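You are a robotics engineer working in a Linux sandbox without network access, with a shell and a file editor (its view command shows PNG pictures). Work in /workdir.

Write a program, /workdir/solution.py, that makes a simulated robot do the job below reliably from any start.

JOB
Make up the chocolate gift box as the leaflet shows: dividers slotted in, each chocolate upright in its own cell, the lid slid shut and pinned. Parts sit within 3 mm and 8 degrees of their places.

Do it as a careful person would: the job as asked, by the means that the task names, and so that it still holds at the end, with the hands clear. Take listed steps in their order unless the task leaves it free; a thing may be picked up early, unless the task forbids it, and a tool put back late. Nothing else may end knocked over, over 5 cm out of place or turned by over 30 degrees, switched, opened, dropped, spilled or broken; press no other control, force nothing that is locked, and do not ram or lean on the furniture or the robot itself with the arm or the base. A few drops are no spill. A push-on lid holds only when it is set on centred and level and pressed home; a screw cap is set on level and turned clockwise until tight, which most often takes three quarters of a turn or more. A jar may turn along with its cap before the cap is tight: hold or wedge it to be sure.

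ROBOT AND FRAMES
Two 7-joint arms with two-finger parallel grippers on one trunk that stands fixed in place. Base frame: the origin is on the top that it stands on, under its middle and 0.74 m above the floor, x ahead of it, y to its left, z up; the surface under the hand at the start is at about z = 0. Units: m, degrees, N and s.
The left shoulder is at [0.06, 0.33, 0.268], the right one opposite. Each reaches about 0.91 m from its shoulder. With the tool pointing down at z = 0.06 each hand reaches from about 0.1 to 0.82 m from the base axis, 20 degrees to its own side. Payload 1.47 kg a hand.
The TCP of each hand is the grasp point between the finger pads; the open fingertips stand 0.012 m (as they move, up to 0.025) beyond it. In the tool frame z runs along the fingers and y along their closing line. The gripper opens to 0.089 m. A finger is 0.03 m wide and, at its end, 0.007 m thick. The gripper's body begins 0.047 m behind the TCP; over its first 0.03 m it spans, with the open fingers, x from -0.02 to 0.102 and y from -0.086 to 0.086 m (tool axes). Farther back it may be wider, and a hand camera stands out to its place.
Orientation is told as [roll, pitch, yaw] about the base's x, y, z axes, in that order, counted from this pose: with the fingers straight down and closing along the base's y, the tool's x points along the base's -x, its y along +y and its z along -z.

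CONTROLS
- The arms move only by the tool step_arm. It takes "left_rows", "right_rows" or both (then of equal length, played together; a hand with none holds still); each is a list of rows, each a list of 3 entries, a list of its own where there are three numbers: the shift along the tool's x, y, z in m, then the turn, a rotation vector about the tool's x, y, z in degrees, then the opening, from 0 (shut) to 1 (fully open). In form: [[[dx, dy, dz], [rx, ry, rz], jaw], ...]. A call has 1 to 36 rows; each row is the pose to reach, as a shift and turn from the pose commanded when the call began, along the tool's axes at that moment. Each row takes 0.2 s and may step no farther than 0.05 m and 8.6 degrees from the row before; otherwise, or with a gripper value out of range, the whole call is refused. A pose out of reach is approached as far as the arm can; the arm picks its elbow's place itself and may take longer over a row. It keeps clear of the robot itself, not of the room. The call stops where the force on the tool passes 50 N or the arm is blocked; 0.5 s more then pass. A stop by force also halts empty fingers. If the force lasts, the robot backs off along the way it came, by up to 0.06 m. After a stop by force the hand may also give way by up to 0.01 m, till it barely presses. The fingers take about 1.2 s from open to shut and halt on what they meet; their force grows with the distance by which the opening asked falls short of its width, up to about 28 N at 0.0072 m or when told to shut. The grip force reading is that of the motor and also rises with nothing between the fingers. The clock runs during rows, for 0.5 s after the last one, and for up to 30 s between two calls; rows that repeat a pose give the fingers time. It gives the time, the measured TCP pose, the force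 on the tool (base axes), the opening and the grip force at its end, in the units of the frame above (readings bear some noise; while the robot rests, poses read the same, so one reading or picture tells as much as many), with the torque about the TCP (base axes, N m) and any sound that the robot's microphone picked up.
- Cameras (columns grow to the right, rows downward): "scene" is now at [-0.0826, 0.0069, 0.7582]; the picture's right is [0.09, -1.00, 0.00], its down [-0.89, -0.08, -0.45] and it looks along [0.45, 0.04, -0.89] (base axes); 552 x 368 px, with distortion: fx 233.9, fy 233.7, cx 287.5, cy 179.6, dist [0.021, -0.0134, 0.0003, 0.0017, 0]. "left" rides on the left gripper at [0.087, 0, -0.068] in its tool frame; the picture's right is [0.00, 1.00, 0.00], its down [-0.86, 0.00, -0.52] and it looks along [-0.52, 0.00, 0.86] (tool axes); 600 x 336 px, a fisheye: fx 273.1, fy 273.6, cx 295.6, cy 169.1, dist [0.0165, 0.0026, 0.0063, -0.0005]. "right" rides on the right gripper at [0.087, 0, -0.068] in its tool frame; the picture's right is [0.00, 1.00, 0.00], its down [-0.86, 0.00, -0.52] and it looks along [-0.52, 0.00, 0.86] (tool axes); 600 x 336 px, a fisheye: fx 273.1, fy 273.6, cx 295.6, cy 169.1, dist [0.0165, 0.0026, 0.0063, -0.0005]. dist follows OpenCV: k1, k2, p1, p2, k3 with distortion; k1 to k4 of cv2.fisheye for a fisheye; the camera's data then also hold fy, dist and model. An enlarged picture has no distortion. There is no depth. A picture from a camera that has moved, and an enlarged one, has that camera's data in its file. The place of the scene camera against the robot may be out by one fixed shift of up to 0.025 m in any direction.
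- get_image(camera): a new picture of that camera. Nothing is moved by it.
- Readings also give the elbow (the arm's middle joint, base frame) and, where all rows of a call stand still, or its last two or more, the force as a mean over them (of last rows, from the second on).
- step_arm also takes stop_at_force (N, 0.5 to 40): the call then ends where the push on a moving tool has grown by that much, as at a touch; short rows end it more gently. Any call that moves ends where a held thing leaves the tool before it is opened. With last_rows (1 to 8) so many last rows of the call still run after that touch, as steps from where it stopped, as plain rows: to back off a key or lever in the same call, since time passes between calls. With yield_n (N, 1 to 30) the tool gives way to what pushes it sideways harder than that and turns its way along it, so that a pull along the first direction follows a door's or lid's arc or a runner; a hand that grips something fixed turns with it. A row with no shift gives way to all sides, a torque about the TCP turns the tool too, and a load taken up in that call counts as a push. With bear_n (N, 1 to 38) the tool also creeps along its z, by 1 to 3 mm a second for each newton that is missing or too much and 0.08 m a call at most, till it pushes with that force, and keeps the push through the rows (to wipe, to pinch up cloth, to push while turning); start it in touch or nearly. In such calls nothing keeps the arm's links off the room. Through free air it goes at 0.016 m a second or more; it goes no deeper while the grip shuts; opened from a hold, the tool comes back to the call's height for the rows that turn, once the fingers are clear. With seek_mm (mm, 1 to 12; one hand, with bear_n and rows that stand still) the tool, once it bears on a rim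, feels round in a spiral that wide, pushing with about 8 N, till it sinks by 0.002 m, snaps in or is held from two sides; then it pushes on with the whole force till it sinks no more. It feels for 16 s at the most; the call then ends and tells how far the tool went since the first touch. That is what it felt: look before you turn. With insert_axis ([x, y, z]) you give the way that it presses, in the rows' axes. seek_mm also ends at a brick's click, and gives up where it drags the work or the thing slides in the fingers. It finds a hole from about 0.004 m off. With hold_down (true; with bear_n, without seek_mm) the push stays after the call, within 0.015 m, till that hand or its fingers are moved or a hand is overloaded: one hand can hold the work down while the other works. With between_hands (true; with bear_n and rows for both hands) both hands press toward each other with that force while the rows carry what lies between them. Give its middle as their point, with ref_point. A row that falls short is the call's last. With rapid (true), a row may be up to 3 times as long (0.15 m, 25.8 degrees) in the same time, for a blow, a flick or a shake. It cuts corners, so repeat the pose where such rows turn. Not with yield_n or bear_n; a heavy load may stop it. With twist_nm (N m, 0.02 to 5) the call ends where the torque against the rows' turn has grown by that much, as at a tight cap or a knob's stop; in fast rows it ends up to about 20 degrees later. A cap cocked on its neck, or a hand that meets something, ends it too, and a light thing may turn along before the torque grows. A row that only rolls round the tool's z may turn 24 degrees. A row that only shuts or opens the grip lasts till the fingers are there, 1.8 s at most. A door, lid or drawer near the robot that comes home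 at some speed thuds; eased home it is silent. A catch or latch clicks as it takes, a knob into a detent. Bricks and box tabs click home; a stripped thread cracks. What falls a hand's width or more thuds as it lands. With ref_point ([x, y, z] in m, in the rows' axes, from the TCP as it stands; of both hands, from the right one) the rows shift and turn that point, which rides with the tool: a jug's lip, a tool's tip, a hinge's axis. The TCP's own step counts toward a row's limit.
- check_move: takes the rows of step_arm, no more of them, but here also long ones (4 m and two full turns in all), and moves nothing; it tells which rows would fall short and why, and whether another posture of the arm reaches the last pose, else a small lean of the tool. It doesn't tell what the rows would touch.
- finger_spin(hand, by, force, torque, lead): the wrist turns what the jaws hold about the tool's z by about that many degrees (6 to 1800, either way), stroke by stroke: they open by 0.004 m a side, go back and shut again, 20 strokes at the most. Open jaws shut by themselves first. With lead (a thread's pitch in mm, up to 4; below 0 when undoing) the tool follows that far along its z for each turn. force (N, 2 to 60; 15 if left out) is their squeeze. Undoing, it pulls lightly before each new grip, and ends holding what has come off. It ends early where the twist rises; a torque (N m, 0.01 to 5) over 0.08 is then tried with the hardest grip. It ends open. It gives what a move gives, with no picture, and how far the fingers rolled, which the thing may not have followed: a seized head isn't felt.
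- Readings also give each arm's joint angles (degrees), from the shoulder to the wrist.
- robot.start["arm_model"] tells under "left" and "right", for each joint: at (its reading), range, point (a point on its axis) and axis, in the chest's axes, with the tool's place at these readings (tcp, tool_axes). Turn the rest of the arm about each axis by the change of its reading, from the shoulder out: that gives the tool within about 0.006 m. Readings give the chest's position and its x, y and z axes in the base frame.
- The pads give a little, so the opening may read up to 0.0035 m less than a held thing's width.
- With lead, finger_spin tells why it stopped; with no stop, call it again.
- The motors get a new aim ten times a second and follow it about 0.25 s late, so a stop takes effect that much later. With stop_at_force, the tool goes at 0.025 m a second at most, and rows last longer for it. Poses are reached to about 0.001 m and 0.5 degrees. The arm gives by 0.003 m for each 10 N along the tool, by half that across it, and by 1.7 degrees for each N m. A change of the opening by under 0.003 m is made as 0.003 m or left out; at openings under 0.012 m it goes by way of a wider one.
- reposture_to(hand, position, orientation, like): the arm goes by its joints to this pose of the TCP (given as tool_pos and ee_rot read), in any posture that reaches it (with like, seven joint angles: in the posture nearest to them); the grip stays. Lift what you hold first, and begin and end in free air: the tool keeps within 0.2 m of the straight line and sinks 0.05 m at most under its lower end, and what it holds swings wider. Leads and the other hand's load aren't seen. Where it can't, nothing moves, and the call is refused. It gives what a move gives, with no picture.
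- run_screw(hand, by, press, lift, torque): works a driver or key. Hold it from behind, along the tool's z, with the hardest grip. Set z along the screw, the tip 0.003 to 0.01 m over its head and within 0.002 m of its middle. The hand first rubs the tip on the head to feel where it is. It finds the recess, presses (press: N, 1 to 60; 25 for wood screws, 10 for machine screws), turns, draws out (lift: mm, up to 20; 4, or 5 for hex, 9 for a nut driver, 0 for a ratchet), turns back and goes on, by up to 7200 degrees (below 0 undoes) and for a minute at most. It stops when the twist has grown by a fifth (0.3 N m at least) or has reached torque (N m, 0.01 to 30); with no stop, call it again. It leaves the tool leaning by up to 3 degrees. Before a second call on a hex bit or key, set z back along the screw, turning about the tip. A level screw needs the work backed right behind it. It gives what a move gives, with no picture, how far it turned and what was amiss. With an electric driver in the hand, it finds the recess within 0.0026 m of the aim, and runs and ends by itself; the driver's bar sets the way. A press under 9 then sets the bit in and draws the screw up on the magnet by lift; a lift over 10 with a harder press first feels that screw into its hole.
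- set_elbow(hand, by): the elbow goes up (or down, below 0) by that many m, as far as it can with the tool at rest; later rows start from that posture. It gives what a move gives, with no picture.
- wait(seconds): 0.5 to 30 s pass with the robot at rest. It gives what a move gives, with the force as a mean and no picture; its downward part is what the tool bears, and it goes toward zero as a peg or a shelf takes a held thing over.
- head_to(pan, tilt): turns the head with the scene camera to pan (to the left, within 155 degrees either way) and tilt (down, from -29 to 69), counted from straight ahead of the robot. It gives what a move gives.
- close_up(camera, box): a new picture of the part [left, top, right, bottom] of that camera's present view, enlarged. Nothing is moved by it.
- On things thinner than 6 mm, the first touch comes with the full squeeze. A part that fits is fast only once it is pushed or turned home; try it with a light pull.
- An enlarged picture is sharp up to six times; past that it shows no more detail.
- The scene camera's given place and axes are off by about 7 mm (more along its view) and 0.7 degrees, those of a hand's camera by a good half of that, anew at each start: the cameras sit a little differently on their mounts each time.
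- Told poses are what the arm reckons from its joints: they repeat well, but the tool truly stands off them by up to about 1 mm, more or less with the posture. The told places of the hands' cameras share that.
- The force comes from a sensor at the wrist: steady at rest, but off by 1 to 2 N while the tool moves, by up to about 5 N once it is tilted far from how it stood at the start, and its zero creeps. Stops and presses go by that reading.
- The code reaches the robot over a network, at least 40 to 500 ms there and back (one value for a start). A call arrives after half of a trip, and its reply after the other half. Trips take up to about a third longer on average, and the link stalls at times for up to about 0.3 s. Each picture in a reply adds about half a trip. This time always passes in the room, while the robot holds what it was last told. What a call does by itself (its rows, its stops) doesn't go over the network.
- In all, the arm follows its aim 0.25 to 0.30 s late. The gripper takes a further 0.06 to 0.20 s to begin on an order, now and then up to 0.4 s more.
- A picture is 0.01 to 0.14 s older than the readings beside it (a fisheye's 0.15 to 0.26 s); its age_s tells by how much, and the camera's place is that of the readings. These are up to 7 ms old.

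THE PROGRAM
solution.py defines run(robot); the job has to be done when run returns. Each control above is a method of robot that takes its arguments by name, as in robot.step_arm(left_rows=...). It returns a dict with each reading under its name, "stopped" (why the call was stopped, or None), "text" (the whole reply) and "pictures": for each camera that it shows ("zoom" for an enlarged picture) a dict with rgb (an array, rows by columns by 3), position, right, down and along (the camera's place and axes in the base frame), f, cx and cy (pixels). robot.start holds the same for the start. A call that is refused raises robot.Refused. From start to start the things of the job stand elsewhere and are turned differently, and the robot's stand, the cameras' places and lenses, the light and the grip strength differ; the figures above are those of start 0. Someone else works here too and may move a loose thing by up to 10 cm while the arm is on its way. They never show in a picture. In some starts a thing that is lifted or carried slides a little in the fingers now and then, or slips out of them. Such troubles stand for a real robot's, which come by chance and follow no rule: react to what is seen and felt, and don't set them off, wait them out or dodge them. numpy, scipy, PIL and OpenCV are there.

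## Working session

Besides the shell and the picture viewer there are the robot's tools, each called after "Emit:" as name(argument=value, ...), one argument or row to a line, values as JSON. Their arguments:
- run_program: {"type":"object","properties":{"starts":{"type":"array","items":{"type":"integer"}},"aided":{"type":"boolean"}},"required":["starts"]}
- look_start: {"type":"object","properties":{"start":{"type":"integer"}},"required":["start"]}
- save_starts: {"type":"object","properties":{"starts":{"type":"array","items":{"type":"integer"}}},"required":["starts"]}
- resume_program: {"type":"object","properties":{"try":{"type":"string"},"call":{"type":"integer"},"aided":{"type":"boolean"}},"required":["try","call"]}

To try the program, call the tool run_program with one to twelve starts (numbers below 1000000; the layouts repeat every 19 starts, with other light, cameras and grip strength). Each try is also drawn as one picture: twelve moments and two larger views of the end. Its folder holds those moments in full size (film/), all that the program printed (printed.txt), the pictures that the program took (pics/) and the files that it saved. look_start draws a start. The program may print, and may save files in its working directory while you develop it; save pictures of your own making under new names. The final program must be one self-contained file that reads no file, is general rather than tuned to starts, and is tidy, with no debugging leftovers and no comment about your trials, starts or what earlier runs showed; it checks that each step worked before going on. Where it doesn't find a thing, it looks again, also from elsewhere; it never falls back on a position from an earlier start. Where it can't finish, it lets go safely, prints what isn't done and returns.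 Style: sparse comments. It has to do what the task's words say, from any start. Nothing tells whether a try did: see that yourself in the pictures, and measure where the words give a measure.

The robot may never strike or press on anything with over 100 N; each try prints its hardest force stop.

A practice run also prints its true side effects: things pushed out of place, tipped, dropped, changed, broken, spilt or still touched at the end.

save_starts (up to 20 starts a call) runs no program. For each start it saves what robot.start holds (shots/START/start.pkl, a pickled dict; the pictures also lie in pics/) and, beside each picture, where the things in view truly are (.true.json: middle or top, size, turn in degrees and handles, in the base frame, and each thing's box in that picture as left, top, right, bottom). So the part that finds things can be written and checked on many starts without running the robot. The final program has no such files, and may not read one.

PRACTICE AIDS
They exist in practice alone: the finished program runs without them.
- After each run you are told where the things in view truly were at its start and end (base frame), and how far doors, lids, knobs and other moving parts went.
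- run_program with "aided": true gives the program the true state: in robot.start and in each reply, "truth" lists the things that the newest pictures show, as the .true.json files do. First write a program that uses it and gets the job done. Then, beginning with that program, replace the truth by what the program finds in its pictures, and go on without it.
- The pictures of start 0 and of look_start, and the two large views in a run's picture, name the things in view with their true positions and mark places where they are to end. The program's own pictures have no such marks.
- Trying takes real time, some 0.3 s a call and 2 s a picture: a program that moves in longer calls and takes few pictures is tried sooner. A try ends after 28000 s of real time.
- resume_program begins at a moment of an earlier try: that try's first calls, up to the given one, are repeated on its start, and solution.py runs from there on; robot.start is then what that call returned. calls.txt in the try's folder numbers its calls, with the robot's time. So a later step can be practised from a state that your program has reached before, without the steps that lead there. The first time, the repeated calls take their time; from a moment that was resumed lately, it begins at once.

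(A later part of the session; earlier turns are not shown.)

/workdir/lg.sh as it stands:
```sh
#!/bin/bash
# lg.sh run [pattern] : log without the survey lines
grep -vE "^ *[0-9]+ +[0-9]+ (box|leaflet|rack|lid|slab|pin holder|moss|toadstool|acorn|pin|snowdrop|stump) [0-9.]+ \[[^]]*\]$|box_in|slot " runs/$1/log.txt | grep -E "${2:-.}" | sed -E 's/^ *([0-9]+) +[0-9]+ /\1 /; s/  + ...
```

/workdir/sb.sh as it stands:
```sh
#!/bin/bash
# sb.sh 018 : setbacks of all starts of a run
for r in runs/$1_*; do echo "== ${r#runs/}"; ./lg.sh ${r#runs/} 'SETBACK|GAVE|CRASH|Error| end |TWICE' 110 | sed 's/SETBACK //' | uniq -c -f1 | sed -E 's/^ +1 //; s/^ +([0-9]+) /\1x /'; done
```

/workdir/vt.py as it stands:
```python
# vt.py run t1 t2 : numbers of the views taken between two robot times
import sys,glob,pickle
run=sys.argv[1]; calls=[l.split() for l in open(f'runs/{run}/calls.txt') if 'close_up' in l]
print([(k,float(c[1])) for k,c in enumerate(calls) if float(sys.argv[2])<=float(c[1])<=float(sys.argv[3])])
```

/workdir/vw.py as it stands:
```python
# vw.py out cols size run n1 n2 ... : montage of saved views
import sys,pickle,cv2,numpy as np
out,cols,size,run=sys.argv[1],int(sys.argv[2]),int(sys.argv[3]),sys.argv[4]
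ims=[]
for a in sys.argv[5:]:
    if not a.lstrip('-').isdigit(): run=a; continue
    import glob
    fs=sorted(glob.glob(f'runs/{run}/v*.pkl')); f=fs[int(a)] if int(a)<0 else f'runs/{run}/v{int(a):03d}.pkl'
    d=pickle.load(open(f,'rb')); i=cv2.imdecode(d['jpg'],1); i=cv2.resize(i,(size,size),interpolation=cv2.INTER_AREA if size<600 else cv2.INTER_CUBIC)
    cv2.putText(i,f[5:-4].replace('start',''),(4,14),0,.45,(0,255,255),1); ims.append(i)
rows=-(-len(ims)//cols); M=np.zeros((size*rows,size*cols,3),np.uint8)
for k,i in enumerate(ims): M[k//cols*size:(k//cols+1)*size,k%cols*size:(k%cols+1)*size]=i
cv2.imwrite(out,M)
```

Emit:
run_program(
  starts=[14,11,10,5,4,6,12,13,15,16,17,18],
  aided=true,
)

```text
start 14: the program ran to its end; ended at 332 s after 171 calls; force stops 0; side effects: none; picture: runs/021_start14/film.png
truly, at the start (base frame, m): wooden chocolate box middle [0.347, 0.057, 0.023], turned -91.0 degrees; long divider middle [0.325, -0.32, 0.019], turned -110.0 degrees; long divider middle [0.364, -0.334, 0.019], turned -110.0 degrees; short divider middle [0.404, -0.348, 0.019], turned -110.0 degrees; short divider middle [0.443, -0.362, 0.019], turned -110.0 degrees; moss chocolate middle [0.309, 0.425, 0.014], turned 93.0 degrees; toadstool chocolate middle [0.469, 0.052, 0.014], turned 30.0 degrees; stump chocolate middle [0.264, 0.403, 0.012], turned 1.0 degrees; snowdrop chocolate middle [0.474, 0.166, 0.014], turned 179.0 degrees; acorn chocolate middle [0.312, 0.212, 0.027], turned -135.0 degrees; moss chocolate middle [0.462, 0.249, 0.013], turned -86.0 degrees; toadstool chocolate middle [0.37, 0.507, 0.014], turned 141.0 degrees; stump chocolate middle [0.231, 0.1, 0.012], turned -175.0 degrees; snowdrop chocolate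 middle [0.229, 0.233, 0.011], turned 41.0 degrees; sliding lid middle [0.392, -0.13, 0.009], turned -78.0 degrees; toadstool lock pin middle [0.185, 0.39, 0.006], turned 16.0 degrees
truly, at the end (base frame, m): wooden chocolate box middle [0.347, 0.057, 0.023], turned -91.0 degrees; long divider middle [0.325, -0.32, 0.019], turned -110.0 degrees; long divider middle [0.364, -0.334, 0.019], turned -110.0 degrees; short divider middle [0.404, -0.348, 0.019], turned -110.0 degrees; short divider middle [0.443, -0.362, 0.019], turned -110.0 degrees; moss chocolate middle [0.31, 0.424, 0.014], turned 93.0 degrees; toadstool chocolate middle [0.469, 0.052, 0.014], turned 30.0 degrees; stump chocolate middle [0.264, 0.403, 0.012], turned 1.0 degrees; snowdrop chocolate middle [0.474, 0.166, 0.014], turned 179.0 degrees; acorn chocolate middle [0.312, 0.212, 0.027], turned -135.0 degrees; moss chocolate middle [0.462, 0.249, 0.013], turned -86.0 degrees; toadstool chocolate middle [0.37, 0.507, 0.014], turned 141.0 degrees; stump chocolate middle [0.231, 0.1, 0.012], turned -175.0 degrees; snowdrop chocolate middle [0.229, 0.233, 0.011], turned 41.0 degrees; sliding lid middle [0.348, 0.056, 0.046], turned -91.0 degrees; toadstool lock pin middle [0.347, -0.017, 0.051], turned -80.0 degrees

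start 11: the program ran to its end; ended at 314 s after 167 calls; force stops 0; side effects: none; picture: runs/021_start11/film.png
truly, at the start (base frame, m): wooden chocolate box middle [0.278, -0.129, 0.023], turned -98.0 degrees; long divider middle [0.143, -0.546, 0.019], turned -68.0 degrees; long divider middle [0.182, -0.53, 0.019], turned -68.0 degrees; short divider middle [0.221, -0.514, 0.019], turned -68.0 degrees; short divider middle [0.259, -0.498, 0.019], turned -68.0 degrees; moss chocolate middle [0.238, 0.313, 0.013], turned 18.0 degrees; toadstool chocolate middle [0.348, 0.054, 0.014], turned 21.0 degrees; stump chocolate middle [0.271, 0.132, 0.024], turned 100.0 degrees; snowdrop chocolate middle [0.126, 0.178, 0.014], turned 135.0 degrees; acorn chocolate middle [0.101, -0.092, 0.015], turned -31.0 degrees; moss chocolate middle [0.141, -0.174, 0.013], turned -169.0 degrees; toadstool chocolate middle [0.318, -0.033, 0.013], turned -4.0 degrees; stump chocolate middle [0.363, 0.198, 0.012], turned -167.0 degrees; snowdrop chocolate middle [0.191, 0.15, 0.026], turned 27.0 degrees; sliding lid middle [0.242, -0.328, 0.009], turned -97.0 degrees; toadstool lock pin middle [0.324, 0.358, 0.006], turned -151.0 degrees
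truly, at the end (base frame, m): wooden chocolate box middle [0.278, -0.129, 0.023], turned -98.0 degrees; long divider middle [0.143, -0.546, 0.019], turned -68.0 degrees; long divider middle [0.182, -0.53, 0.019], turned -68.0 degrees; short divider middle [0.221, -0.514, 0.019], turned -68.0 degrees; short divider middle [0.259, -0.498, 0.019], turned -68.0 degrees; moss chocolate middle [0.238, 0.313, 0.013], turned 18.0 degrees; toadstool chocolate middle [0.348, 0.054, 0.014], turned 21.0 degrees; stump chocolate middle [0.271, 0.132, 0.024], turned 100.0 degrees; snowdrop chocolate middle [0.126, 0.178, 0.014], turned 135.0 degrees; acorn chocolate middle [0.101, -0.092, 0.015], turned -31.0 degrees; moss chocolate middle [0.141, -0.174, 0.013], turned -169.0 degrees; toadstool chocolate middle [0.318, -0.033, 0.013], turned -4.0 degrees; stump chocolate middle [0.363, 0.198, 0.012], turned -167.0 degrees; snowdrop chocolate middle [0.191, 0.15, 0.026], turned 27.0 degrees; sliding lid middle [0.278, -0.131, 0.046], turned -98.0 degrees; toadstool lock pin middle [0.268, -0.202, 0.051], turned -116.0 degrees

start 10: the program ran to its end; ended at 286 s after 142 calls; force stops 0; side effects: none; picture: runs/021_start10/film.png
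truly, at the start (base frame, m): wooden chocolate box middle [0.348, -0.026, 0.023], turned -90.0 degrees; long divider middle [0.343, -0.468, 0.019], turned -61.0 degrees; long divider middle [0.379, -0.448, 0.019], turned -61.0 degrees; short divider middle [0.416, -0.428, 0.019], turned -61.0 degrees; short divider middle [0.453, -0.407, 0.019], turned -61.0 degrees; moss chocolate middle [0.46, 0.122, 0.013], turned 139.0 degrees; toadstool chocolate middle [0.422, 0.327, 0.014], turned 117.0 degrees; stump chocolate middle [0.453, -0.025, 0.012], turned 4.0 degrees; snowdrop chocolate middle [0.488, 0.23, 0.014], turned -77.0 degrees; acorn chocolate middle [0.285, 0.383, 0.015], turned -127.0 degrees; moss chocolate middle [0.466, 0.027, 0.013], turned -29.0 degrees; toadstool chocolate middle [0.405, 0.068, 0.013], turned -175.0 degrees; stump chocolate middle [0.357, 0.267, 0.024], turned -54.0 degrees; snowdrop chocolate middle [0.221, 0.266, 0.014], turned -78.0 degrees; sliding lid middle [0.397, -0.244, 0.009], turned -87.0 degrees; toadstool lock pin middle [0.211, -0.033, 0.006], turned -145.0 degrees
truly, at the end (base frame, m): wooden chocolate box middle [0.348, -0.025, 0.023], turned -90.0 degrees; long divider middle [0.343, -0.468, 0.019], turned -61.0 degrees; long divider middle [0.379, -0.448, 0.019], turned -61.0 degrees; short divider middle [0.416, -0.428, 0.019], turned -61.0 degrees; short divider middle [0.453, -0.407, 0.019], turned -61.0 degrees; moss chocolate middle [0.46, 0.122, 0.013], turned 139.0 degrees; toadstool chocolate middle [0.422, 0.327, 0.014], turned 117.0 degrees; stump chocolate middle [0.453, -0.025, 0.012], turned 4.0 degrees; snowdrop chocolate middle [0.488, 0.23, 0.014], turned -77.0 degrees; acorn chocolate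 middle [0.285, 0.383, 0.015], turned -127.0 degrees; moss chocolate middle [0.466, 0.027, 0.013], turned -29.0 degrees; toadstool chocolate middle [0.405, 0.069, 0.013], turned -175.0 degrees; stump chocolate middle [0.357, 0.267, 0.024], turned -54.0 degrees; snowdrop chocolate middle [0.221, 0.266, 0.014], turned -78.0 degrees; sliding lid middle [0.348, -0.027, 0.046], turned -90.0 degrees; toadstool lock pin middle [0.348, -0.099, 0.051], turned -150.0 degrees

start 5: the program ran to its end; ended at 365 s after 167 calls; force stops 0; side effects: none; picture: runs/021_start5/film.png
truly, at the start (base frame, m): wooden chocolate box middle [0.283, -0.075, 0.023], turned -85.0 degrees; long divider middle [0.364, -0.492, 0.019], turned -65.0 degrees; long divider middle [0.402, -0.474, 0.019], turned -65.0 degrees; short divider middle [0.44, -0.457, 0.019], turned -65.0 degrees; short divider middle [0.478, -0.439, 0.019], turned -65.0 degrees; moss chocolate middle [0.399, 0.242, 0.013], turned -108.0 degrees; toadstool chocolate middle [0.41, 0.18, 0.014], turned -115.0 degrees; stump chocolate middle [0.187, 0.19, 0.012], turned -107.0 degrees; snowdrop chocolate middle [0.403, 0.019, 0.011], turned 48.0 degrees; acorn chocolate middle [0.157, -0.028, 0.015], turned 146.0 degrees; moss chocolate middle [0.355, 0.191, 0.025], turned -36.0 degrees; toadstool chocolate middle [0.347, 0.364, 0.014], turned -169.0 degrees; stump chocolate middle [0.407, -0.172, 0.012], turned 124.0 degrees; snowdrop chocolate middle [0.151, -0.186, 0.014], turned -172.0 degrees; sliding lid middle [0.295, -0.26, 0.009], turned -93.0 degrees; toadstool lock pin middle [0.117, 0.223, 0.006], turned -79.0 degrees
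truly, at the end (base frame, m): wooden chocolate box middle [0.282, -0.075, 0.023], turned -85.0 degrees; long divider middle [0.364, -0.492, 0.019], turned -65.0 degrees; long divider middle [0.402, -0.474, 0.019], turned -65.0 degrees; short divider middle [0.44, -0.457, 0.019], turned -65.0 degrees; short divider middle [0.478, -0.439, 0.019], turned -65.0 degrees; moss chocolate middle [0.399, 0.242, 0.013], turned -108.0 degrees; toadstool chocolate middle [0.41, 0.18, 0.014], turned -115.0 degrees; stump chocolate middle [0.187, 0.19, 0.012], turned -107.0 degrees; snowdrop chocolate middle [0.403, 0.019, 0.011], turned 48.0 degrees; acorn chocolate middle [0.157, -0.028, 0.015], turned 146.0 degrees; moss chocolate middle [0.355, 0.191, 0.025], turned -36.0 degrees; toadstool chocolate middle [0.347, 0.364, 0.014], turned -169.0 degrees; stump chocolate middle [0.407, -0.172, 0.012], turned 124.0 degrees; snowdrop chocolate middle [0.151, -0.186, 0.014], turned -172.0 degrees; sliding lid middle [0.283, -0.077, 0.046], turned -85.0 degrees; toadstool lock pin middle [0.289, -0.149, 0.051], turned -124.0 degrees

start 4: the program ran to its end; ended at 2229 s after 1137 calls; force stops 0; side effects: none; picture: runs/021_start4/film.png
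truly, at the start (base frame, m): wooden chocolate box middle [0.185, -0.104, 0.023], turned -88.0 degrees; long divider middle [0.116, -0.513, 0.019], turned -103.0 degrees; long divider middle [0.157, -0.522, 0.019], turned -103.0 degrees; short divider middle [0.198, -0.532, 0.019], turned -103.0 degrees; short divider middle [0.239, -0.541, 0.019], turned -103.0 degrees; moss chocolate middle [0.257, 0.198, 0.013], turned 136.0 degrees; toadstool chocolate middle [0.06, -0.08, 0.014], turned -132.0 degrees; stump chocolate middle [0.305, -0.023, 0.012], turned -11.0 degrees; snowdrop chocolate middle [0.32, 0.05, 0.011], turned -46.0 degrees; acorn chocolate middle [0.077, 0.046, 0.013], turned -85.0 degrees; moss chocolate middle [0.206, 0.153, 0.025], turned 111.0 degrees; toadstool chocolate middle [0.082, 0.095, 0.013], turned -83.0 degrees; stump chocolate middle [0.116, 0.237, 0.012], turned 151.0 degrees; snowdrop chocolate middle [0.068, -0.204, 0.014], turned 30.0 degrees; sliding lid middle [0.228, -0.306, 0.009], turned -89.0 degrees; toadstool lock pin middle [0.016, 0.189, 0.006], turned -143.0 degrees
truly, at the end (base frame, m): wooden chocolate box middle [0.189, -0.104, 0.023], turned -88.0 degrees; long divider middle [0.211, -0.103, 0.015], turned -88.0 degrees; long divider middle [0.166, -0.105, 0.015], turned 92.0 degrees; short divider middle [0.189, -0.128, 0.015], turned -178.0 degrees; short divider middle [0.188, -0.08, 0.015], turned -178.0 degrees; moss chocolate middle [0.19, -0.151, 0.018], turned 125.0 degrees; toadstool chocolate middle [0.231, -0.057, 0.019], turned -165.0 degrees; stump chocolate middle [0.232, -0.104, 0.017], turned 21.0 degrees; snowdrop chocolate middle [0.235, -0.15, 0.019], turned 57.0 degrees; acorn chocolate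 middle [0.189, -0.104, 0.02], turned -23.0 degrees; moss chocolate middle [0.143, -0.06, 0.018], turned -110.0 degrees; toadstool chocolate middle [0.144, -0.106, 0.019], turned 142.0 degrees; stump chocolate middle [0.147, -0.152, 0.017], turned -177.0 degrees; snowdrop chocolate middle [0.187, -0.058, 0.019], turned 5.0 degrees; sliding lid middle [0.26, -0.245, 0.036], turned -139.0 degrees; toadstool lock pin middle [0.016, 0.189, 0.006], turned -143.0 degrees

start 6: the program ran to its end; ended at 1060 s after 598 calls; force stops 0; side effects: none; picture: runs/021_start6/film.png
truly, at the start (base frame, m): wooden chocolate box middle [0.365, -0.025, 0.023], turned -94.0 degrees; long divider middle [0.188, -0.44, 0.019], turned -62.0 degrees; long divider middle [0.225, -0.42, 0.019], turned -62.0 degrees; short divider middle [0.262, -0.4, 0.019], turned -62.0 degrees; short divider middle [0.299, -0.38, 0.019], turned -62.0 degrees; moss chocolate middle [0.404, 0.331, 0.013], turned 59.0 degrees; toadstool chocolate middle [0.245, 0.22, 0.014], turned 90.0 degrees; stump chocolate middle [0.235, 0.029, 0.012], turned 116.0 degrees; snowdrop chocolate middle [0.361, 0.235, 0.026], turned -6.0 degrees; acorn chocolate middle [0.308, 0.242, 0.027], turned 119.0 degrees; moss chocolate middle [0.245, 0.102, 0.013], turned 1.0 degrees; toadstool chocolate middle [0.461, 0.1, 0.014], turned -174.0 degrees; stump chocolate middle [0.38, 0.409, 0.012], turned 33.0 degrees; snowdrop chocolate middle [0.473, 0.266, 0.014], turned 150.0 degrees; sliding lid middle [0.243, -0.205, 0.009], turned -89.0 degrees; toadstool lock pin middle [0.302, 0.387, 0.006], turned 107.0 degrees
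truly, at the end (base frame, m): wooden chocolate box middle [0.367, -0.028, 0.023], turned -93.0 degrees; long divider middle [0.389, -0.029, 0.015], turned -93.0 degrees; long divider middle [0.345, -0.026, 0.015], turned -93.0 degrees; short divider middle [0.365, -0.051, 0.015], turned -3.0 degrees; short divider middle [0.368, -0.004, 0.015], turned -3.0 degrees; moss chocolate middle [0.326, 0.022, 0.018], turned 15.0 degrees; toadstool chocolate middle [0.414, 0.016, 0.019], turned 131.0 degrees; stump chocolate middle [0.321, -0.072, 0.017], turned -147.0 degrees; snowdrop chocolate middle [0.37, 0.019, 0.019], turned -47.0 degrees; acorn chocolate middle [0.367, -0.028, 0.02], turned 174.0 degrees; moss chocolate middle [0.365, -0.074, 0.018], turned 72.0 degrees; toadstool chocolate middle [0.323, -0.025, 0.019], turned -174.0 degrees; stump chocolate middle [0.41, -0.03, 0.017], turned -88.0 degrees; snowdrop chocolate middle [0.408, -0.077, 0.019], turned -70.0 degrees; sliding lid middle [0.367, -0.03, 0.046], turned -93.0 degrees; toadstool lock pin middle [0.363, -0.101, 0.051], turned -72.0 degrees

start 12: the program ran to its end; ended at 1368 s after 666 calls; force stops 0; side effects: none; picture: runs/021_start12/film.png
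truly, at the start (base frame, m): wooden chocolate box middle [0.354, -0.027, 0.023], turned -88.0 degrees; long divider middle [0.186, -0.402, 0.019], turned -82.0 degrees; long divider middle [0.228, -0.396, 0.019], turned -82.0 degrees; short divider middle [0.269, -0.391, 0.019], turned -82.0 degrees; short divider middle [0.311, -0.385, 0.019], turned -82.0 degrees; moss chocolate middle [0.282, 0.355, 0.013], turned -87.0 degrees; toadstool chocolate middle [0.296, 0.187, 0.026], turned -1.0 degrees; stump chocolate middle [0.384, 0.103, 0.024], turned -117.0 degrees; snowdrop chocolate middle [0.478, -0.111, 0.014], turned -161.0 degrees; acorn chocolate middle [0.476, 0.266, 0.015], turned 175.0 degrees; moss chocolate middle [0.238, 0.001, 0.013], turned -61.0 degrees; toadstool chocolate middle [0.359, 0.268, 0.026], turned -96.0 degrees; stump chocolate middle [0.237, 0.198, 0.012], turned 105.0 degrees; snowdrop chocolate middle [0.458, 0.178, 0.014], turned 91.0 degrees; sliding lid middle [0.346, -0.209, 0.009], turned -93.0 degrees; toadstool lock pin middle [0.435, 0.343, 0.006], turned -38.0 degrees
truly, at the end (base frame, m): wooden chocolate box middle [0.356, -0.027, 0.023], turned -89.0 degrees; long divider middle [0.379, -0.026, 0.015], turned -89.0 degrees; long divider middle [0.335, -0.027, 0.015], turned -89.0 degrees; short divider middle [0.357, -0.05, 0.015], turned 1.0 degrees; short divider middle [0.356, -0.003, 0.015], turned 1.0 degrees; moss chocolate middle [0.359, -0.074, 0.018], turned -126.0 degrees; toadstool chocolate middle [0.4, 0.021, 0.019], turned 73.0 degrees; stump chocolate middle [0.313, -0.075, 0.017], turned -34.0 degrees; snowdrop chocolate middle [0.355, 0.02, 0.019], turned -116.0 degrees; acorn chocolate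 middle [0.357, -0.027, 0.02], turned -168.0 degrees; moss chocolate middle [0.311, 0.019, 0.018], turned -120.0 degrees; toadstool chocolate middle [0.314, -0.027, 0.019], turned -171.0 degrees; stump chocolate middle [0.401, -0.025, 0.017], turned 105.0 degrees; snowdrop chocolate middle [0.403, -0.072, 0.019], turned -153.0 degrees; sliding lid middle [0.356, -0.028, 0.046], turned -89.0 degrees; toadstool lock pin middle [0.358, -0.1, 0.051], turned 161.0 degrees

start 13: the program ran to its end; ended at 1297 s after 700 calls; force stops 0; side effects: none; picture: runs/021_start13/film.png
truly, at the start (base frame, m): wooden chocolate box middle [0.301, -0.231, 0.023], turned -90.0 degrees; long divider middle [0.296, -0.599, 0.019], turned -101.0 degrees; long divider middle [0.337, -0.607, 0.019], turned -101.0 degrees; short divider middle [0.378, -0.615, 0.019], turned -101.0 degrees; short divider middle [0.419, -0.623, 0.019], turned -101.0 degrees; moss chocolate middle [0.214, 0.049, 0.025], turned 9.0 degrees; toadstool chocolate middle [0.35, 0.19, 0.014], turned 10.0 degrees; stump chocolate middle [0.418, -0.103, 0.012], turned -91.0 degrees; snowdrop chocolate middle [0.169, -0.311, 0.014], turned 77.0 degrees; acorn chocolate middle [0.144, -0.243, 0.015], turned -50.0 degrees; moss chocolate middle [0.417, 0.129, 0.013], turned -6.0 degrees; toadstool chocolate middle [0.209, 0.139, 0.014], turned -46.0 degrees; stump chocolate middle [0.418, 0.0, 0.012], turned -105.0 degrees; snowdrop chocolate middle [0.368, 0.036, 0.026], turned -171.0 degrees; sliding lid middle [0.317, -0.422, 0.009], turned -99.0 degrees; toadstool lock pin middle [0.267, 0.195, 0.006], turned 49.0 degrees
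truly, at the end (base frame, m): wooden chocolate box middle [0.3, -0.231, 0.023], turned -90.0 degrees; long divider middle [0.322, -0.23, 0.015], turned 90.0 degrees; long divider middle [0.278, -0.23, 0.015], turned -90.0 degrees; short divider middle [0.3, -0.254, 0.015], turned 0.0 degrees; short divider middle [0.3, -0.207, 0.015], turned 0.0 degrees; moss chocolate middle [0.3, -0.278, 0.018], turned -107.0 degrees; toadstool chocolate middle [0.344, -0.184, 0.019], turned -92.0 degrees; stump chocolate middle [0.344, -0.23, 0.017], turned -43.0 degrees; snowdrop chocolate middle [0.299, -0.183, 0.019], turned 176.0 degrees; acorn chocolate middle [0.3, -0.23, 0.02], turned -105.0 degrees; moss chocolate middle [0.256, -0.184, 0.018], turned -18.0 degrees; toadstool chocolate middle [0.255, -0.23, 0.019], turned -99.0 degrees; stump chocolate middle [0.256, -0.277, 0.017], turned -108.0 degrees; snowdrop chocolate middle [0.344, -0.278, 0.019], turned 2.0 degrees; sliding lid middle [0.301, -0.232, 0.046], turned -90.0 degrees; toadstool lock pin middle [0.3, -0.304, 0.051], turned -57.0 degrees

start 15: the program ran to its end; ended at 1324 s after 671 calls; force stops 0; side effects: none; picture: runs/021_start15/film.png
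truly, at the start (base frame, m): wooden chocolate box middle [0.344, -0.032, 0.023], turned -83.0 degrees; long divider middle [0.259, -0.417, 0.019], turned -93.0 degrees; long divider middle [0.3, -0.419, 0.019], turned -93.0 degrees; short divider middle [0.342, -0.421, 0.019], turned -93.0 degrees; short divider middle [0.384, -0.423, 0.019], turned -93.0 degrees; moss chocolate middle [0.36, 0.244, 0.025], turned -72.0 degrees; toadstool chocolate middle [0.398, 0.4, 0.014], turned 151.0 degrees; stump chocolate middle [0.2, 0.1, 0.012], turned 8.0 degrees; snowdrop chocolate middle [0.344, 0.409, 0.014], turned 40.0 degrees; acorn chocolate middle [0.225, -0.082, 0.015], turned 92.0 degrees; moss chocolate middle [0.203, 0.284, 0.013], turned 157.0 degrees; toadstool chocolate middle [0.473, 0.055, 0.014], turned 9.0 degrees; stump chocolate middle [0.416, 0.149, 0.017], turned 138.0 degrees; snowdrop chocolate middle [0.19, 0.028, 0.014], turned -157.0 degrees; sliding lid middle [0.392, -0.223, 0.009], turned -94.0 degrees; toadstool lock pin middle [0.554, 0.317, 0.006], turned -4.0 degrees
truly, at the end (base frame, m): wooden chocolate box middle [0.344, -0.031, 0.023], turned -83.0 degrees; long divider middle [0.366, -0.028, 0.015], turned -83.0 degrees; long divider middle [0.322, -0.034, 0.015], turned -83.0 degrees; short divider middle [0.346, -0.054, 0.015], turned 7.0 degrees; short divider middle [0.341, -0.008, 0.015], turned 7.0 degrees; moss chocolate middle [0.294, 0.01, 0.018], turned -89.0 degrees; toadstool chocolate middle [0.299, -0.036, 0.019], turned 57.0 degrees; stump chocolate middle [0.387, -0.025, 0.017], turned -1.0 degrees; snowdrop chocolate middle [0.337, 0.016, 0.019], turned 15.0 degrees; acorn chocolate middle [0.344, -0.031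, 0.02], turned 29.0 degrees; moss chocolate middle [0.35, -0.078, 0.018], turned -152.0 degrees; toadstool chocolate middle [0.381, 0.02, 0.019], turned -88.0 degrees; stump chocolate middle [0.307, -0.084, 0.017], turned 13.0 degrees; snowdrop chocolate middle [0.393, -0.072, 0.019], turned 57.0 degrees; sliding lid middle [0.344, -0.034, 0.046], turned -83.0 degrees; toadstool lock pin middle [0.353, -0.105, 0.051], turned 147.0 degrees

start 16: the program ran to its end; ended at 1291 s after 710 calls; force stops 0; side effects: none; picture: runs/021_start16/film.png
truly, at the start (base frame, m): wooden chocolate box middle [0.345, -0.033, 0.023], turned -87.0 degrees; long divider middle [0.242, -0.447, 0.019], turned -79.0 degrees; long divider middle [0.283, -0.44, 0.019], turned -79.0 degrees; short divider middle [0.324, -0.432, 0.019], turned -79.0 degrees; short divider middle [0.366, -0.424, 0.019], turned -79.0 degrees; moss chocolate middle [0.463, 0.121, 0.013], turned 37.0 degrees; toadstool chocolate middle [0.172, 0.201, 0.014], turned 157.0 degrees; stump chocolate middle [0.427, 0.316, 0.012], turned -62.0 degrees; snowdrop chocolate middle [0.255, 0.07, 0.011], turned 169.0 degrees; acorn chocolate middle [0.463, -0.11, 0.015], turned -71.0 degrees; moss chocolate middle [0.21, 0.03, 0.013], turned 119.0 degrees; toadstool chocolate middle [0.232, 0.307, 0.013], turned -123.0 degrees; stump chocolate middle [0.5, 0.259, 0.012], turned -68.0 degrees; snowdrop chocolate middle [0.392, 0.213, 0.011], turned 48.0 degrees; sliding lid middle [0.271, -0.234, 0.009], turned -89.0 degrees; toadstool lock pin middle [0.246, 0.347, 0.006], turned 42.0 degrees
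truly, at the end (base frame, m): wooden chocolate box middle [0.345, -0.032, 0.023], turned -87.0 degrees; long divider middle [0.367, -0.031, 0.015], turned -87.0 degrees; long divider middle [0.323, -0.033, 0.015], turned -87.0 degrees; short divider middle [0.346, -0.055, 0.015], turned 3.0 degrees; short divider middle [0.343, -0.009, 0.015], turned 3.0 degrees; moss chocolate middle [0.298, 0.012, 0.018], turned 76.0 degrees; toadstool chocolate middle [0.385, 0.017, 0.019], turned -49.0 degrees; stump chocolate middle [0.389, -0.029, 0.017], turned -68.0 degrees; snowdrop chocolate middle [0.342, 0.015, 0.019], turned 25.0 degrees; acorn chocolate middle [0.345, -0.033, 0.02], turned -87.0 degrees; moss chocolate middle [0.347, -0.079, 0.018], turned 80.0 degrees; toadstool chocolate middle [0.301, -0.034, 0.019], turned 101.0 degrees; stump chocolate middle [0.304, -0.081, 0.017], turned -150.0 degrees; snowdrop chocolate middle [0.391, -0.076, 0.019], turned -122.0 degrees; sliding lid middle [0.345, -0.034, 0.046], turned -87.0 degrees; toadstool lock pin middle [0.35, -0.106, 0.051], turned -40.0 degrees

start 17: the program ran to its end; ended at 1427 s after 711 calls; force stops 0; side effects: none; picture: runs/021_start17/film.png
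truly, at the start (base frame, m): wooden chocolate box middle [0.322, -0.025, 0.023], turned -68.0 degrees; long divider middle [0.285, -0.449, 0.019], turned -58.0 degrees; long divider middle [0.32, -0.427, 0.019], turned -58.0 degrees; short divider middle [0.356, -0.405, 0.019], turned -58.0 degrees; short divider middle [0.392, -0.382, 0.019], turned -58.0 degrees; moss chocolate middle [0.248, 0.165, 0.015], turned 15.0 degrees; toadstool chocolate middle [0.465, 0.207, 0.013], turned 87.0 degrees; stump chocolate middle [0.24, 0.114, 0.012], turned -4.0 degrees; snowdrop chocolate middle [0.473, 0.098, 0.014], turned 17.0 degrees; acorn chocolate middle [0.258, 0.344, 0.015], turned -77.0 degrees; moss chocolate middle [0.369, 0.185, 0.025], turned -127.0 degrees; toadstool chocolate middle [0.291, 0.409, 0.014], turned -125.0 degrees; stump chocolate middle [0.415, 0.34, 0.012], turned -70.0 degrees; snowdrop chocolate middle [0.483, 0.273, 0.014], turned 50.0 degrees; sliding lid middle [0.348, -0.223, 0.009], turned -90.0 degrees; toadstool lock pin middle [0.474, 0.043, 0.006], turned -37.0 degrees
truly, at the end (base frame, m): wooden chocolate box middle [0.322, -0.024, 0.023], turned -68.0 degrees; long divider middle [0.343, -0.015, 0.015], turned -68.0 degrees; long divider middle [0.302, -0.032, 0.015], turned -68.0 degrees; short divider middle [0.331, -0.045, 0.015], turned 22.0 degrees; short divider middle [0.313, -0.002, 0.015], turned 22.0 degrees; moss chocolate middle [0.263, 0.003, 0.018], turned -32.0 degrees; toadstool chocolate middle [0.281, -0.04, 0.019], turned -76.0 degrees; stump chocolate middle [0.301, -0.084, 0.017], turned -99.0 degrees; snowdrop chocolate middle [0.38, -0.051, 0.019], turned -159.0 degrees; acorn chocolate middle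 [0.322, -0.024, 0.02], turned -65.0 degrees; moss chocolate middle [0.339, -0.068, 0.018], turned -82.0 degrees; toadstool chocolate middle [0.345, 0.036, 0.019], turned -79.0 degrees; stump chocolate middle [0.362, -0.007, 0.017], turned -179.0 degrees; snowdrop chocolate middle [0.305, 0.019, 0.019], turned 98.0 degrees; sliding lid middle [0.323, -0.025, 0.046], turned -68.0 degrees; toadstool lock pin middle [0.349, -0.092, 0.051], turned -108.0 degrees

start 18: the program ran to its end; ended at 1155 s after 671 calls; force stops 0; side effects: none; picture: runs/021_start18/film.png
truly, at the start (base frame, m): wooden chocolate box middle [0.298, -0.226, 0.023], turned -90.0 degrees; long divider middle [0.284, -0.661, 0.019], turned -64.0 degrees; long divider middle [0.322, -0.642, 0.019], turned -64.0 degrees; short divider middle [0.36, -0.624, 0.019], turned -64.0 degrees; short divider middle [0.397, -0.605, 0.019], turned -64.0 degrees; moss chocolate middle [0.34, 0.208, 0.013], turned 33.0 degrees; toadstool chocolate middle [0.184, -0.211, 0.014], turned 169.0 degrees; stump chocolate middle [0.263, -0.048, 0.024], turned -161.0 degrees; snowdrop chocolate middle [0.408, -0.203, 0.014], turned 136.0 degrees; acorn chocolate middle [0.203, -0.073, 0.027], turned 35.0 degrees; moss chocolate middle [0.213, 0.128, 0.013], turned -19.0 degrees; toadstool chocolate middle [0.404, 0.109, 0.014], turned 36.0 degrees; stump chocolate middle [0.41, 0.047, 0.012], turned 60.0 degrees; snowdrop chocolate middle [0.415, -0.309, 0.014], turned -11.0 degrees; sliding lid middle [0.262, -0.405, 0.009], turned -89.0 degrees; toadstool lock pin middle [0.153, 0.132, 0.006], turned -75.0 degrees
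truly, at the end (base frame, m): wooden chocolate box middle [0.299, -0.226, 0.023], turned -90.0 degrees; long divider middle [0.321, -0.226, 0.015], turned -90.0 degrees; long divider middle [0.277, -0.227, 0.015], turned 90.0 degrees; short divider middle [0.299, -0.25, 0.015], turned 1.0 degrees; short divider middle [0.299, -0.203, 0.015], turned 0.0 degrees; moss chocolate middle [0.255, -0.18, 0.018], turned 8.0 degrees; toadstool chocolate middle [0.253, -0.226, 0.019], turned 134.0 degrees; stump chocolate middle [0.343, -0.227, 0.017], turned -136.0 degrees; snowdrop chocolate middle [0.299, -0.18, 0.019], turned 67.0 degrees; acorn chocolate middle [0.299, -0.226, 0.02], turned 62.0 degrees; moss chocolate middle [0.299, -0.273, 0.018], turned -3.0 degrees; toadstool chocolate middle [0.341, -0.178, 0.019], turned -54.0 degrees; stump chocolate middle [0.256, -0.273, 0.017], turned 135.0 degrees; snowdrop chocolate middle [0.343, -0.273, 0.019], turned 72.0 degrees; sliding lid middle [0.299, -0.229, 0.046], turned -89.0 degrees; toadstool lock pin middle [0.3, -0.301, 0.051], turned -60.0 degrees
```

```bash
cd /workdir && ./sb.sh 021
```

```text
== 021_start10
286 end done 2
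== 021_start11
314 end done 2
== 021_start12
319 the long divider does not go into its slots
1367 end done 15
== 021_start13
760 the acorn is not where it should be
1297 end done 15
== 021_start14
332 end done 2
== 021_start15
1058 the lid does not come down on its ledge
1324 end done 15
== 021_start16
1291 end done 15
== 021_start17
1008 the toadstool slipped out of the fingers
1197 the lid is not where it should be
1427 end done 15
== 021_start18
1155 end done 15
== 021_start4
188 the long divider slipped out of the fingers
286 LOOK TWICE {'toadstool': -1, 'acorn': -1, 'stump': 1}
610 the toadstool slipped out of the fingers
1143 there is no room for the fingers beside the acorn
1322 the acorn slipped out of the fingers
1699 the toadstool slipped out of the fingers
1893 the lid slipped out of the fingers
5x 1964 the lid is not where it should be
2229 end NOT DONE 13
== 021_start5
365 end done 2
== 021_start6
1060 end done 15
```

```bash
cd /workdir; ./lg.sh 021_start4 '.' 130 | grep -B4 "slipped" | cut -c1-130; ./lg.sh 021_start4 'grasp' 80 | head -8
```

```text
180 approach long divider right 180.0 10.0 0.0 -2.0 cost 5.3
180 refit long divider [ 0.67 -0.06 0.01 0. 0. -0.05] 0.95
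186 grasp long divider 0.003 0.0029 25.0 [-0.3 0.9 -0.5]
188 stop step_arm 81 stopped in row 4 (right hand): the held thing left the tool
188 SETBACK the long divider slipped out of the fingers
--
603 refit toadstool [-0.17 0.68 -0.35 0.03 0.1 -0. ] 0.96
603 true-est toadstool [-0.56 -0.1 1.36] tilt 0 0 
609 grasp toadstool 0.0279 0.026 7.3 [-0.4 -0.1 -0.8]
610 stop step_arm 289 stopped in row 4 (right hand): the held thing left the tool
610 SETBACK the toadstool slipped out of the fingers
--
1308 true-est acorn [ 1.11 0.15 -0.49] tilt 108 109 
1314 grasp acorn 0.0288 0.0284 9.5 [0.3 2.1 1. ]
1320 REFUSED reposture_to it found no way there; nothing moved left [0.39 0.21 0.08] [ 51.44 17.74 0.59 139.85 -60.6 75.01 158.6 ]
1322 stop reposture_to 663 stopped (left hand): the held thing left the tool
1322 SETBACK the acorn slipped out of the fingers
--
1690 refit toadstool [ 0.52 -0.23 -1.14 0.02 -0.11 -0. ] 0.99
1690 true-est toadstool [ 0.38 0.04 -0.15] tilt 95 95 
1697 grasp toadstool 0.0278 0.0273 10.5 [0.1 1.9 0.7]
1699 stop step_arm 874 stopped in row 4 (left hand): the held thing left the tool
1699 SETBACK the toadstool slipped out of the fingers
--
1890 refit lid [ 0.21 0.68 -4.86 0.79 0.07 -0.08] 0.74
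1890 refit box [-0.76 -0.21 -1. 0.28 0.46 -0.53] 0.46
1890 true-est lid [-1.09 -0.25 -1.29] tilt 1 1 dyaw -0.1
1893 stop step_arm 978 stopped in row 8 (right hand): the held thing left the tool
1893 SETBACK the lid slipped out of the fingers
186 grasp long divider 0.003 0.0029 25.0 [-0.3 0.9 -0.5]
349 grasp long divider 0.003 0.0029 24.9 [-0.1 -0.5 -0.5]
410 grasp long divider 0.003 0.0029 24.5 [-0.3 -0.5 -0.6]
468 grasp short divider 0.003 0.0029 25.2 [-0.1 0.1 -0.6]
525 grasp short divider 0.003 0.0029 24.7 [-0.3 0.6 -0.3]
609 grasp toadstool 0.0279 0.026 7.3 [-0.4 -0.1 -0.8]
710 grasp toadstool 0.0279 0.0264 6.9 [-0.3 -0.2 -0.5]
769 grasp snowdrop 0.028 0.0273 8.3 [ 0.5 -0.4 0.6]
```

```bash
cd /workdir && ./lg.sh 021_start4 '.' 130 | awk '$1>1860 && $1<1970'; python3 vt.py 021_start4 1885 1966; for s in 15 17; do echo; ./lg.sh 021_start$s '.' 130 | grep -B9 "SETBACK the lid"; done
```

```text
1871 refit lid [ 0.84 1.22 -0.2 -0.01 -0.08 -0.44] 0.85
1879 approach lid right 270.0 -10.0 0.0 -2.0 cost 5.3
1879 refit lid [ 0.28 0.32 -0.02 0.2 -0. -0.04] 0.97
1885 grasp lid 0.0111 0.0117 27.7 [-0.5 0.9 -1.1]
1890 refit lid [ 0.21 0.68 -4.86 0.79 0.07 -0.08] 0.74
1890 refit box [-0.76 -0.21 -1. 0.28 0.46 -0.53] 0.46
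1890 true-est lid [-1.09 -0.25 -1.29] tilt 1 1 dyaw -0.1
1893 stop step_arm 978 stopped in row 8 (right hand): the held thing left the tool
1893 SETBACK the lid slipped out of the fingers
1893 STEP lid [0. 0.]
1951 refit box [-0.58 -0.94 0.27 0. 0.05 0.03] 0.9
1951 refit lid's bar [ 2.67 0.39 1.5 0.09 -0.55 0.06] 0.45
1964 refit lid [ 0.42 -0.57 0.11 0.02 0.01 1.11] 0.25
1964 SETBACK the lid is not where it should be
1964 STEP lid [0. 0.]
[(189, 1889.7), (190, 1890.0), (191, 1899.2), (192, 1902.6), (193, 1910.7), (194, 1913.9), (195, 1932.0), (196, 1944.7), (197, 1951.0), (198, 1964.7)]

1016 STEP lid [0. 0.]
1031 refit lid [ 0.51 -0.12 -0.49 0.03 0.02 0.15] 0.89
1038 approach lid right 270.0 0.0 0.0 0.0 cost 0.0
1038 refit lid [ 0.1 -0.41 -0.02 0.22 0. -0.06] 0.93
1045 grasp lid 0.0111 0.0115 28.2 [ 0. -0.7 0.2]
1050 refit lid [-0.42 0.51 -0. -0.05 0.05 -0.02] 0.97
1050 refit box [ 0.72 -0.26 -0.13 -0.12 0. -0.05] 0.67
1050 true-est lid [-0.28 -0.26 0.71] tilt 0 0 dyaw -0.0
1058 stop step_arm 538 stopped in row 4 (right hand): touch
1058 SETBACK the lid does not come down on its ledge

1159 left 0.0 [ 0.37 0.18 11.75]
1174 refit box [-0.29 -0.09 -0.16 0.15 0.01 -0.03] 0.92
1174 refit toadstool [-0.4 -0.11 -0.24 -0.28 -0.03 0. ] 0.93
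1174 CHECK toadstool [-0.4 -0.11 -0.24 -0.28 -0.03 0. ]
1174 true-est toadstool [-0.27 -0.88 0.68] tilt 0 0 
1174 STEP lid [0. 0.]
1189 refit lid [-0.36 0.06 0.01 -0.1 -0.06 -0.12] 0.98
1197 approach lid right 270.0 0.0 0.0 0.0 cost 0.0
1197 refit lid [-0.55 0.01 0. -0.02 -0. -0.4 ] 0.26
1197 SETBACK the lid is not where it should be
```

```bash
cd /workdir && a=$(python3 vt.py 021_start17 1196 1198 | grep -oE '[0-9]+' | head -1); python3 vw.py tmp/m.png 4 400 021_start4 189 190 198 021_start17 $a; echo $a; awk '$2>1045 && $2<1062' runs/021_start15/calls.txt;  ./lg.sh 021_start15 'lid' 130 | tail -14
```

```text
120
530 1046.6 s step_arm
531 1048.5 s reposture_to
532 1048.8 s check_move
533 1050.1 s wait
534 1050.4 s close_up
535 1050.9 s close_up
536 1054.3 s step_arm
537 1055.8 s step_arm
538 1057.5 s step_arm
539 1059.2 s step_arm
540 1060.6 s reposture_to
541 1061.0 s check_move
1144 refit lid [ 0.11 -0.14 0.11 0.03 -0. 0.26] 0.96
1152 approach lid right 270.0 0.0 0.0 0.0 cost 0.0
1152 refit lid [ 0.63 0.05 -0.04 0.33 -0. -0.14] 0.94
1159 grasp lid 0.0111 0.0115 28.0 [-1.1 -0.3 2.6]
1164 refit lid [ 0. -0.07 -0.26 -0.38 -0.11 -0.08] 0.97
1164 true-est lid [-0.06 0.01 0.64] tilt 0 0 dyaw -0.4
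1173 lid 140 [ 0.2 -0.9 0. ] [140.04 -0.17 2.61 0.34 -1.93 0.21]
1177 lid 125 [-0.3 -0.6 -0.3] [125.26 -0.05 0.92 0.42 -0.82 0.18]
1181 lid 100 [-0.4 -0.5 0.4] [99.76 -0.03 0.77 0.15 -0.02 0.16]
1184 lid 80 [ 0. -1.7 1.6] [80.08 -0.39 0.77 0.15 -0.1 0.11]
1188 lid 60 [ 0.5 -1.1 0.2] [60.25 -0.47 1.36 0.14 -0.02 0.11]
1196 lid home [ 0. -2.7 0.8] 0.0173
1211 refit lid's bar [-0.42 -0.04 -1.24 -0.25 0.23 0.02] 0.97
1211 CHECK lid [-0.42 -0.04 -1.24 -0.25 0.23 0.02]
```

View /workdir/tmp/m.png

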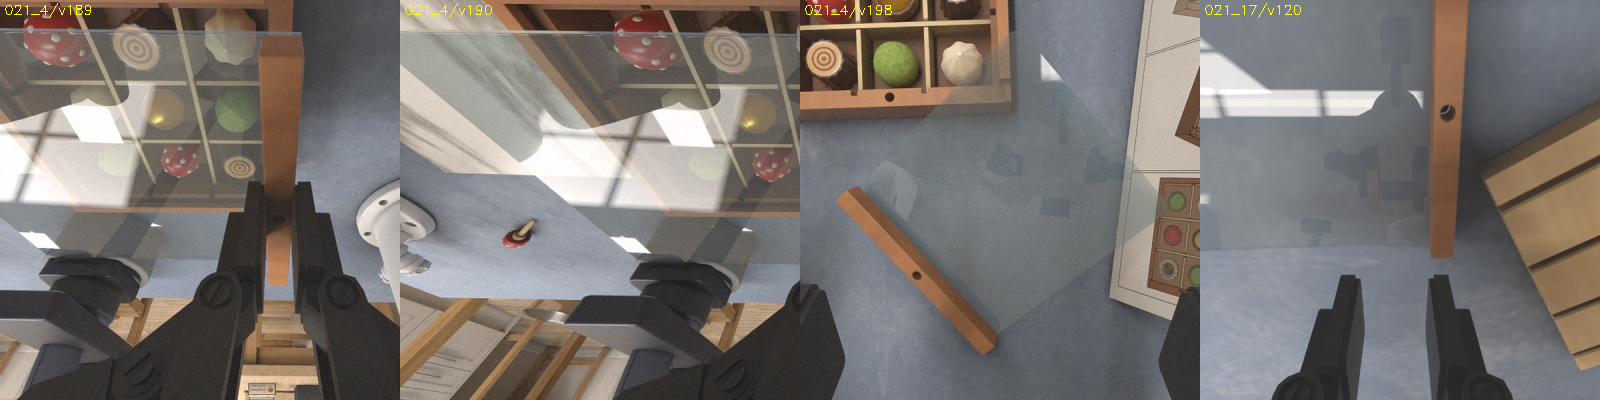

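```bash
cd /workdir && ./lg.sh 021_start12 'rel|down|true-est|SETB|approach|refit long' 130 | awk '$1>200 && $1<322'; grep -h " down " runs/021_*/log.txt | grep -v set | awk '{print $4}' | sort | uniq -c
```

```text
208 refit long divider [-0.19 -0.56 0.2 -0. -0.19 0.13] 0.84
208 true-est long divider [-0.61 -0.2 -0.22] tilt 0 0 dyaw 0.3
208 rel [-0.62 -0.4 65.59 -0. 0.09 -0.1 ]
212 refit long divider [-0.62 -0.16 0.54 -0.03 0.13 -0.1 ] 0.91
212 true-est long divider [-1.16 0. -0.83] tilt 0 0 dyaw 0.4
212 rel [-0.81 0.13 47.95 0.1 0.25 -0.18]
224 down 0 left 0.2
241 refit long divider [ 0.13 0.27 0.16 0.02 0.03 -0.09] 0.85
241 true-est long divider [-0.36 -0.62 -0.04] tilt 0 0 dyaw 0.4
257 approach long divider right 0.0 -10.0 0.0 -2.0 cost 5.3
257 refit long divider [-0.76 0.41 0.01 -0.03 0. -0.04] 0.93
270 refit long divider [-4.77 -0.46 0.06 -0.02 0.01 0.04] 0.82
270 true-est long divider [-0.73 4.47 0.24] tilt 0 0 dyaw 0.5
270 rel [-5. -0.33 64.93 -0.02 -0.19 -0.23]
274 refit long divider [-1.15 -0.02 0.21 0.02 -0.08 -0.06] 0.77
274 true-est long divider [-0.63 5.83 0.17] tilt 0 0 dyaw 0.6
274 rel [-1.26 -0.33 48.1 0.02 -0.2 -0.27]
279 down 0 left 41.0
279 refit long divider [1.59 0.01 0.29 0.02 0.13 0.1 ] 0.84
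279 true-est long divider [-0.8 3.6 -0.01] tilt 0 0 dyaw 0.5
279 rel [ 1.9 -0.68 41.45 0.05 -0.2 -0.2 ]
286 down 1 left 41.9
286 refit long divider [-1.17 -0.01 0.31 0.02 -0.03 -0.01] 0.82
286 true-est long divider [-0.63 5. -0.83] tilt 0 0 dyaw 0.4
286 rel [ 0.78 -0.42 42.15 -0.14 0.07 -0.12]
289 down 2 left 41.6
289 refit long divider [-1.8 0.1 -0.17 0.01 0.09 -0.07] 0.74
289 true-est long divider [-1.28 6.51 -0.15] tilt 0 0 dyaw 0.5
289 rel [-1.82 0.08 41.39 -0.11 0.18 -0.16]
296 down 3 left 41.1
296 refit long divider [-1.15 -0.22 1.01 -0.06 0.02 -0.04] 0.81
296 true-est long divider [-0.63 8. -1.85] tilt 0 0 dyaw -0.0
296 rel [-3.34 -0.26 42.06 0.12 -0.1 0.33]
300 down 4 left 42.4
300 refit long divider [ 0.12 0.06 0.2 -0.03 0.04 0.07] 0.8
300 true-est long divider [-1.38 8.32 -1.37] tilt 0 0 dyaw 0.4
300 rel [ 0.21 0.07 42.53 -0.21 0.24 -0.19]
308 down 5 left 42.3
308 refit long divider [ 0.07 0.15 -0.12 0. 0.01 -0.01] 0.82
308 true-est long divider [-1.23 8.36 -1.05] tilt 0 0 dyaw 0.4
308 rel [ 0.16 0.12 42.24 -0.18 0.25 -0.07]
312 down 6 left 41.7
312 refit long divider [-0.08 -0.2 -0.18 -0.05 0.03 0.05] 0.78
312 true-est long divider [-1.2 8.41 -1.34] tilt 1 0 dyaw 0.4
312 rel [ 0.07 0.18 41.65 0.05 -0.23 -0.06]
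319 down 7 left 41.6
319 refit long divider [-0.24 0.04 0.37 -0.04 0.04 -0.02] 0.85
319 true-est long divider [-1.32 8.5 -1.61] tilt 1 0 dyaw 0.6
319 rel [ 0.01 0.03 41.97 0.11 -0.09 -0.25]
319 SETBACK the long divider does not go into its slots
     33 0
     14 1
      6 2
      4 3
      2 4
      2 5
      1 6
      1 7
      1 the
```

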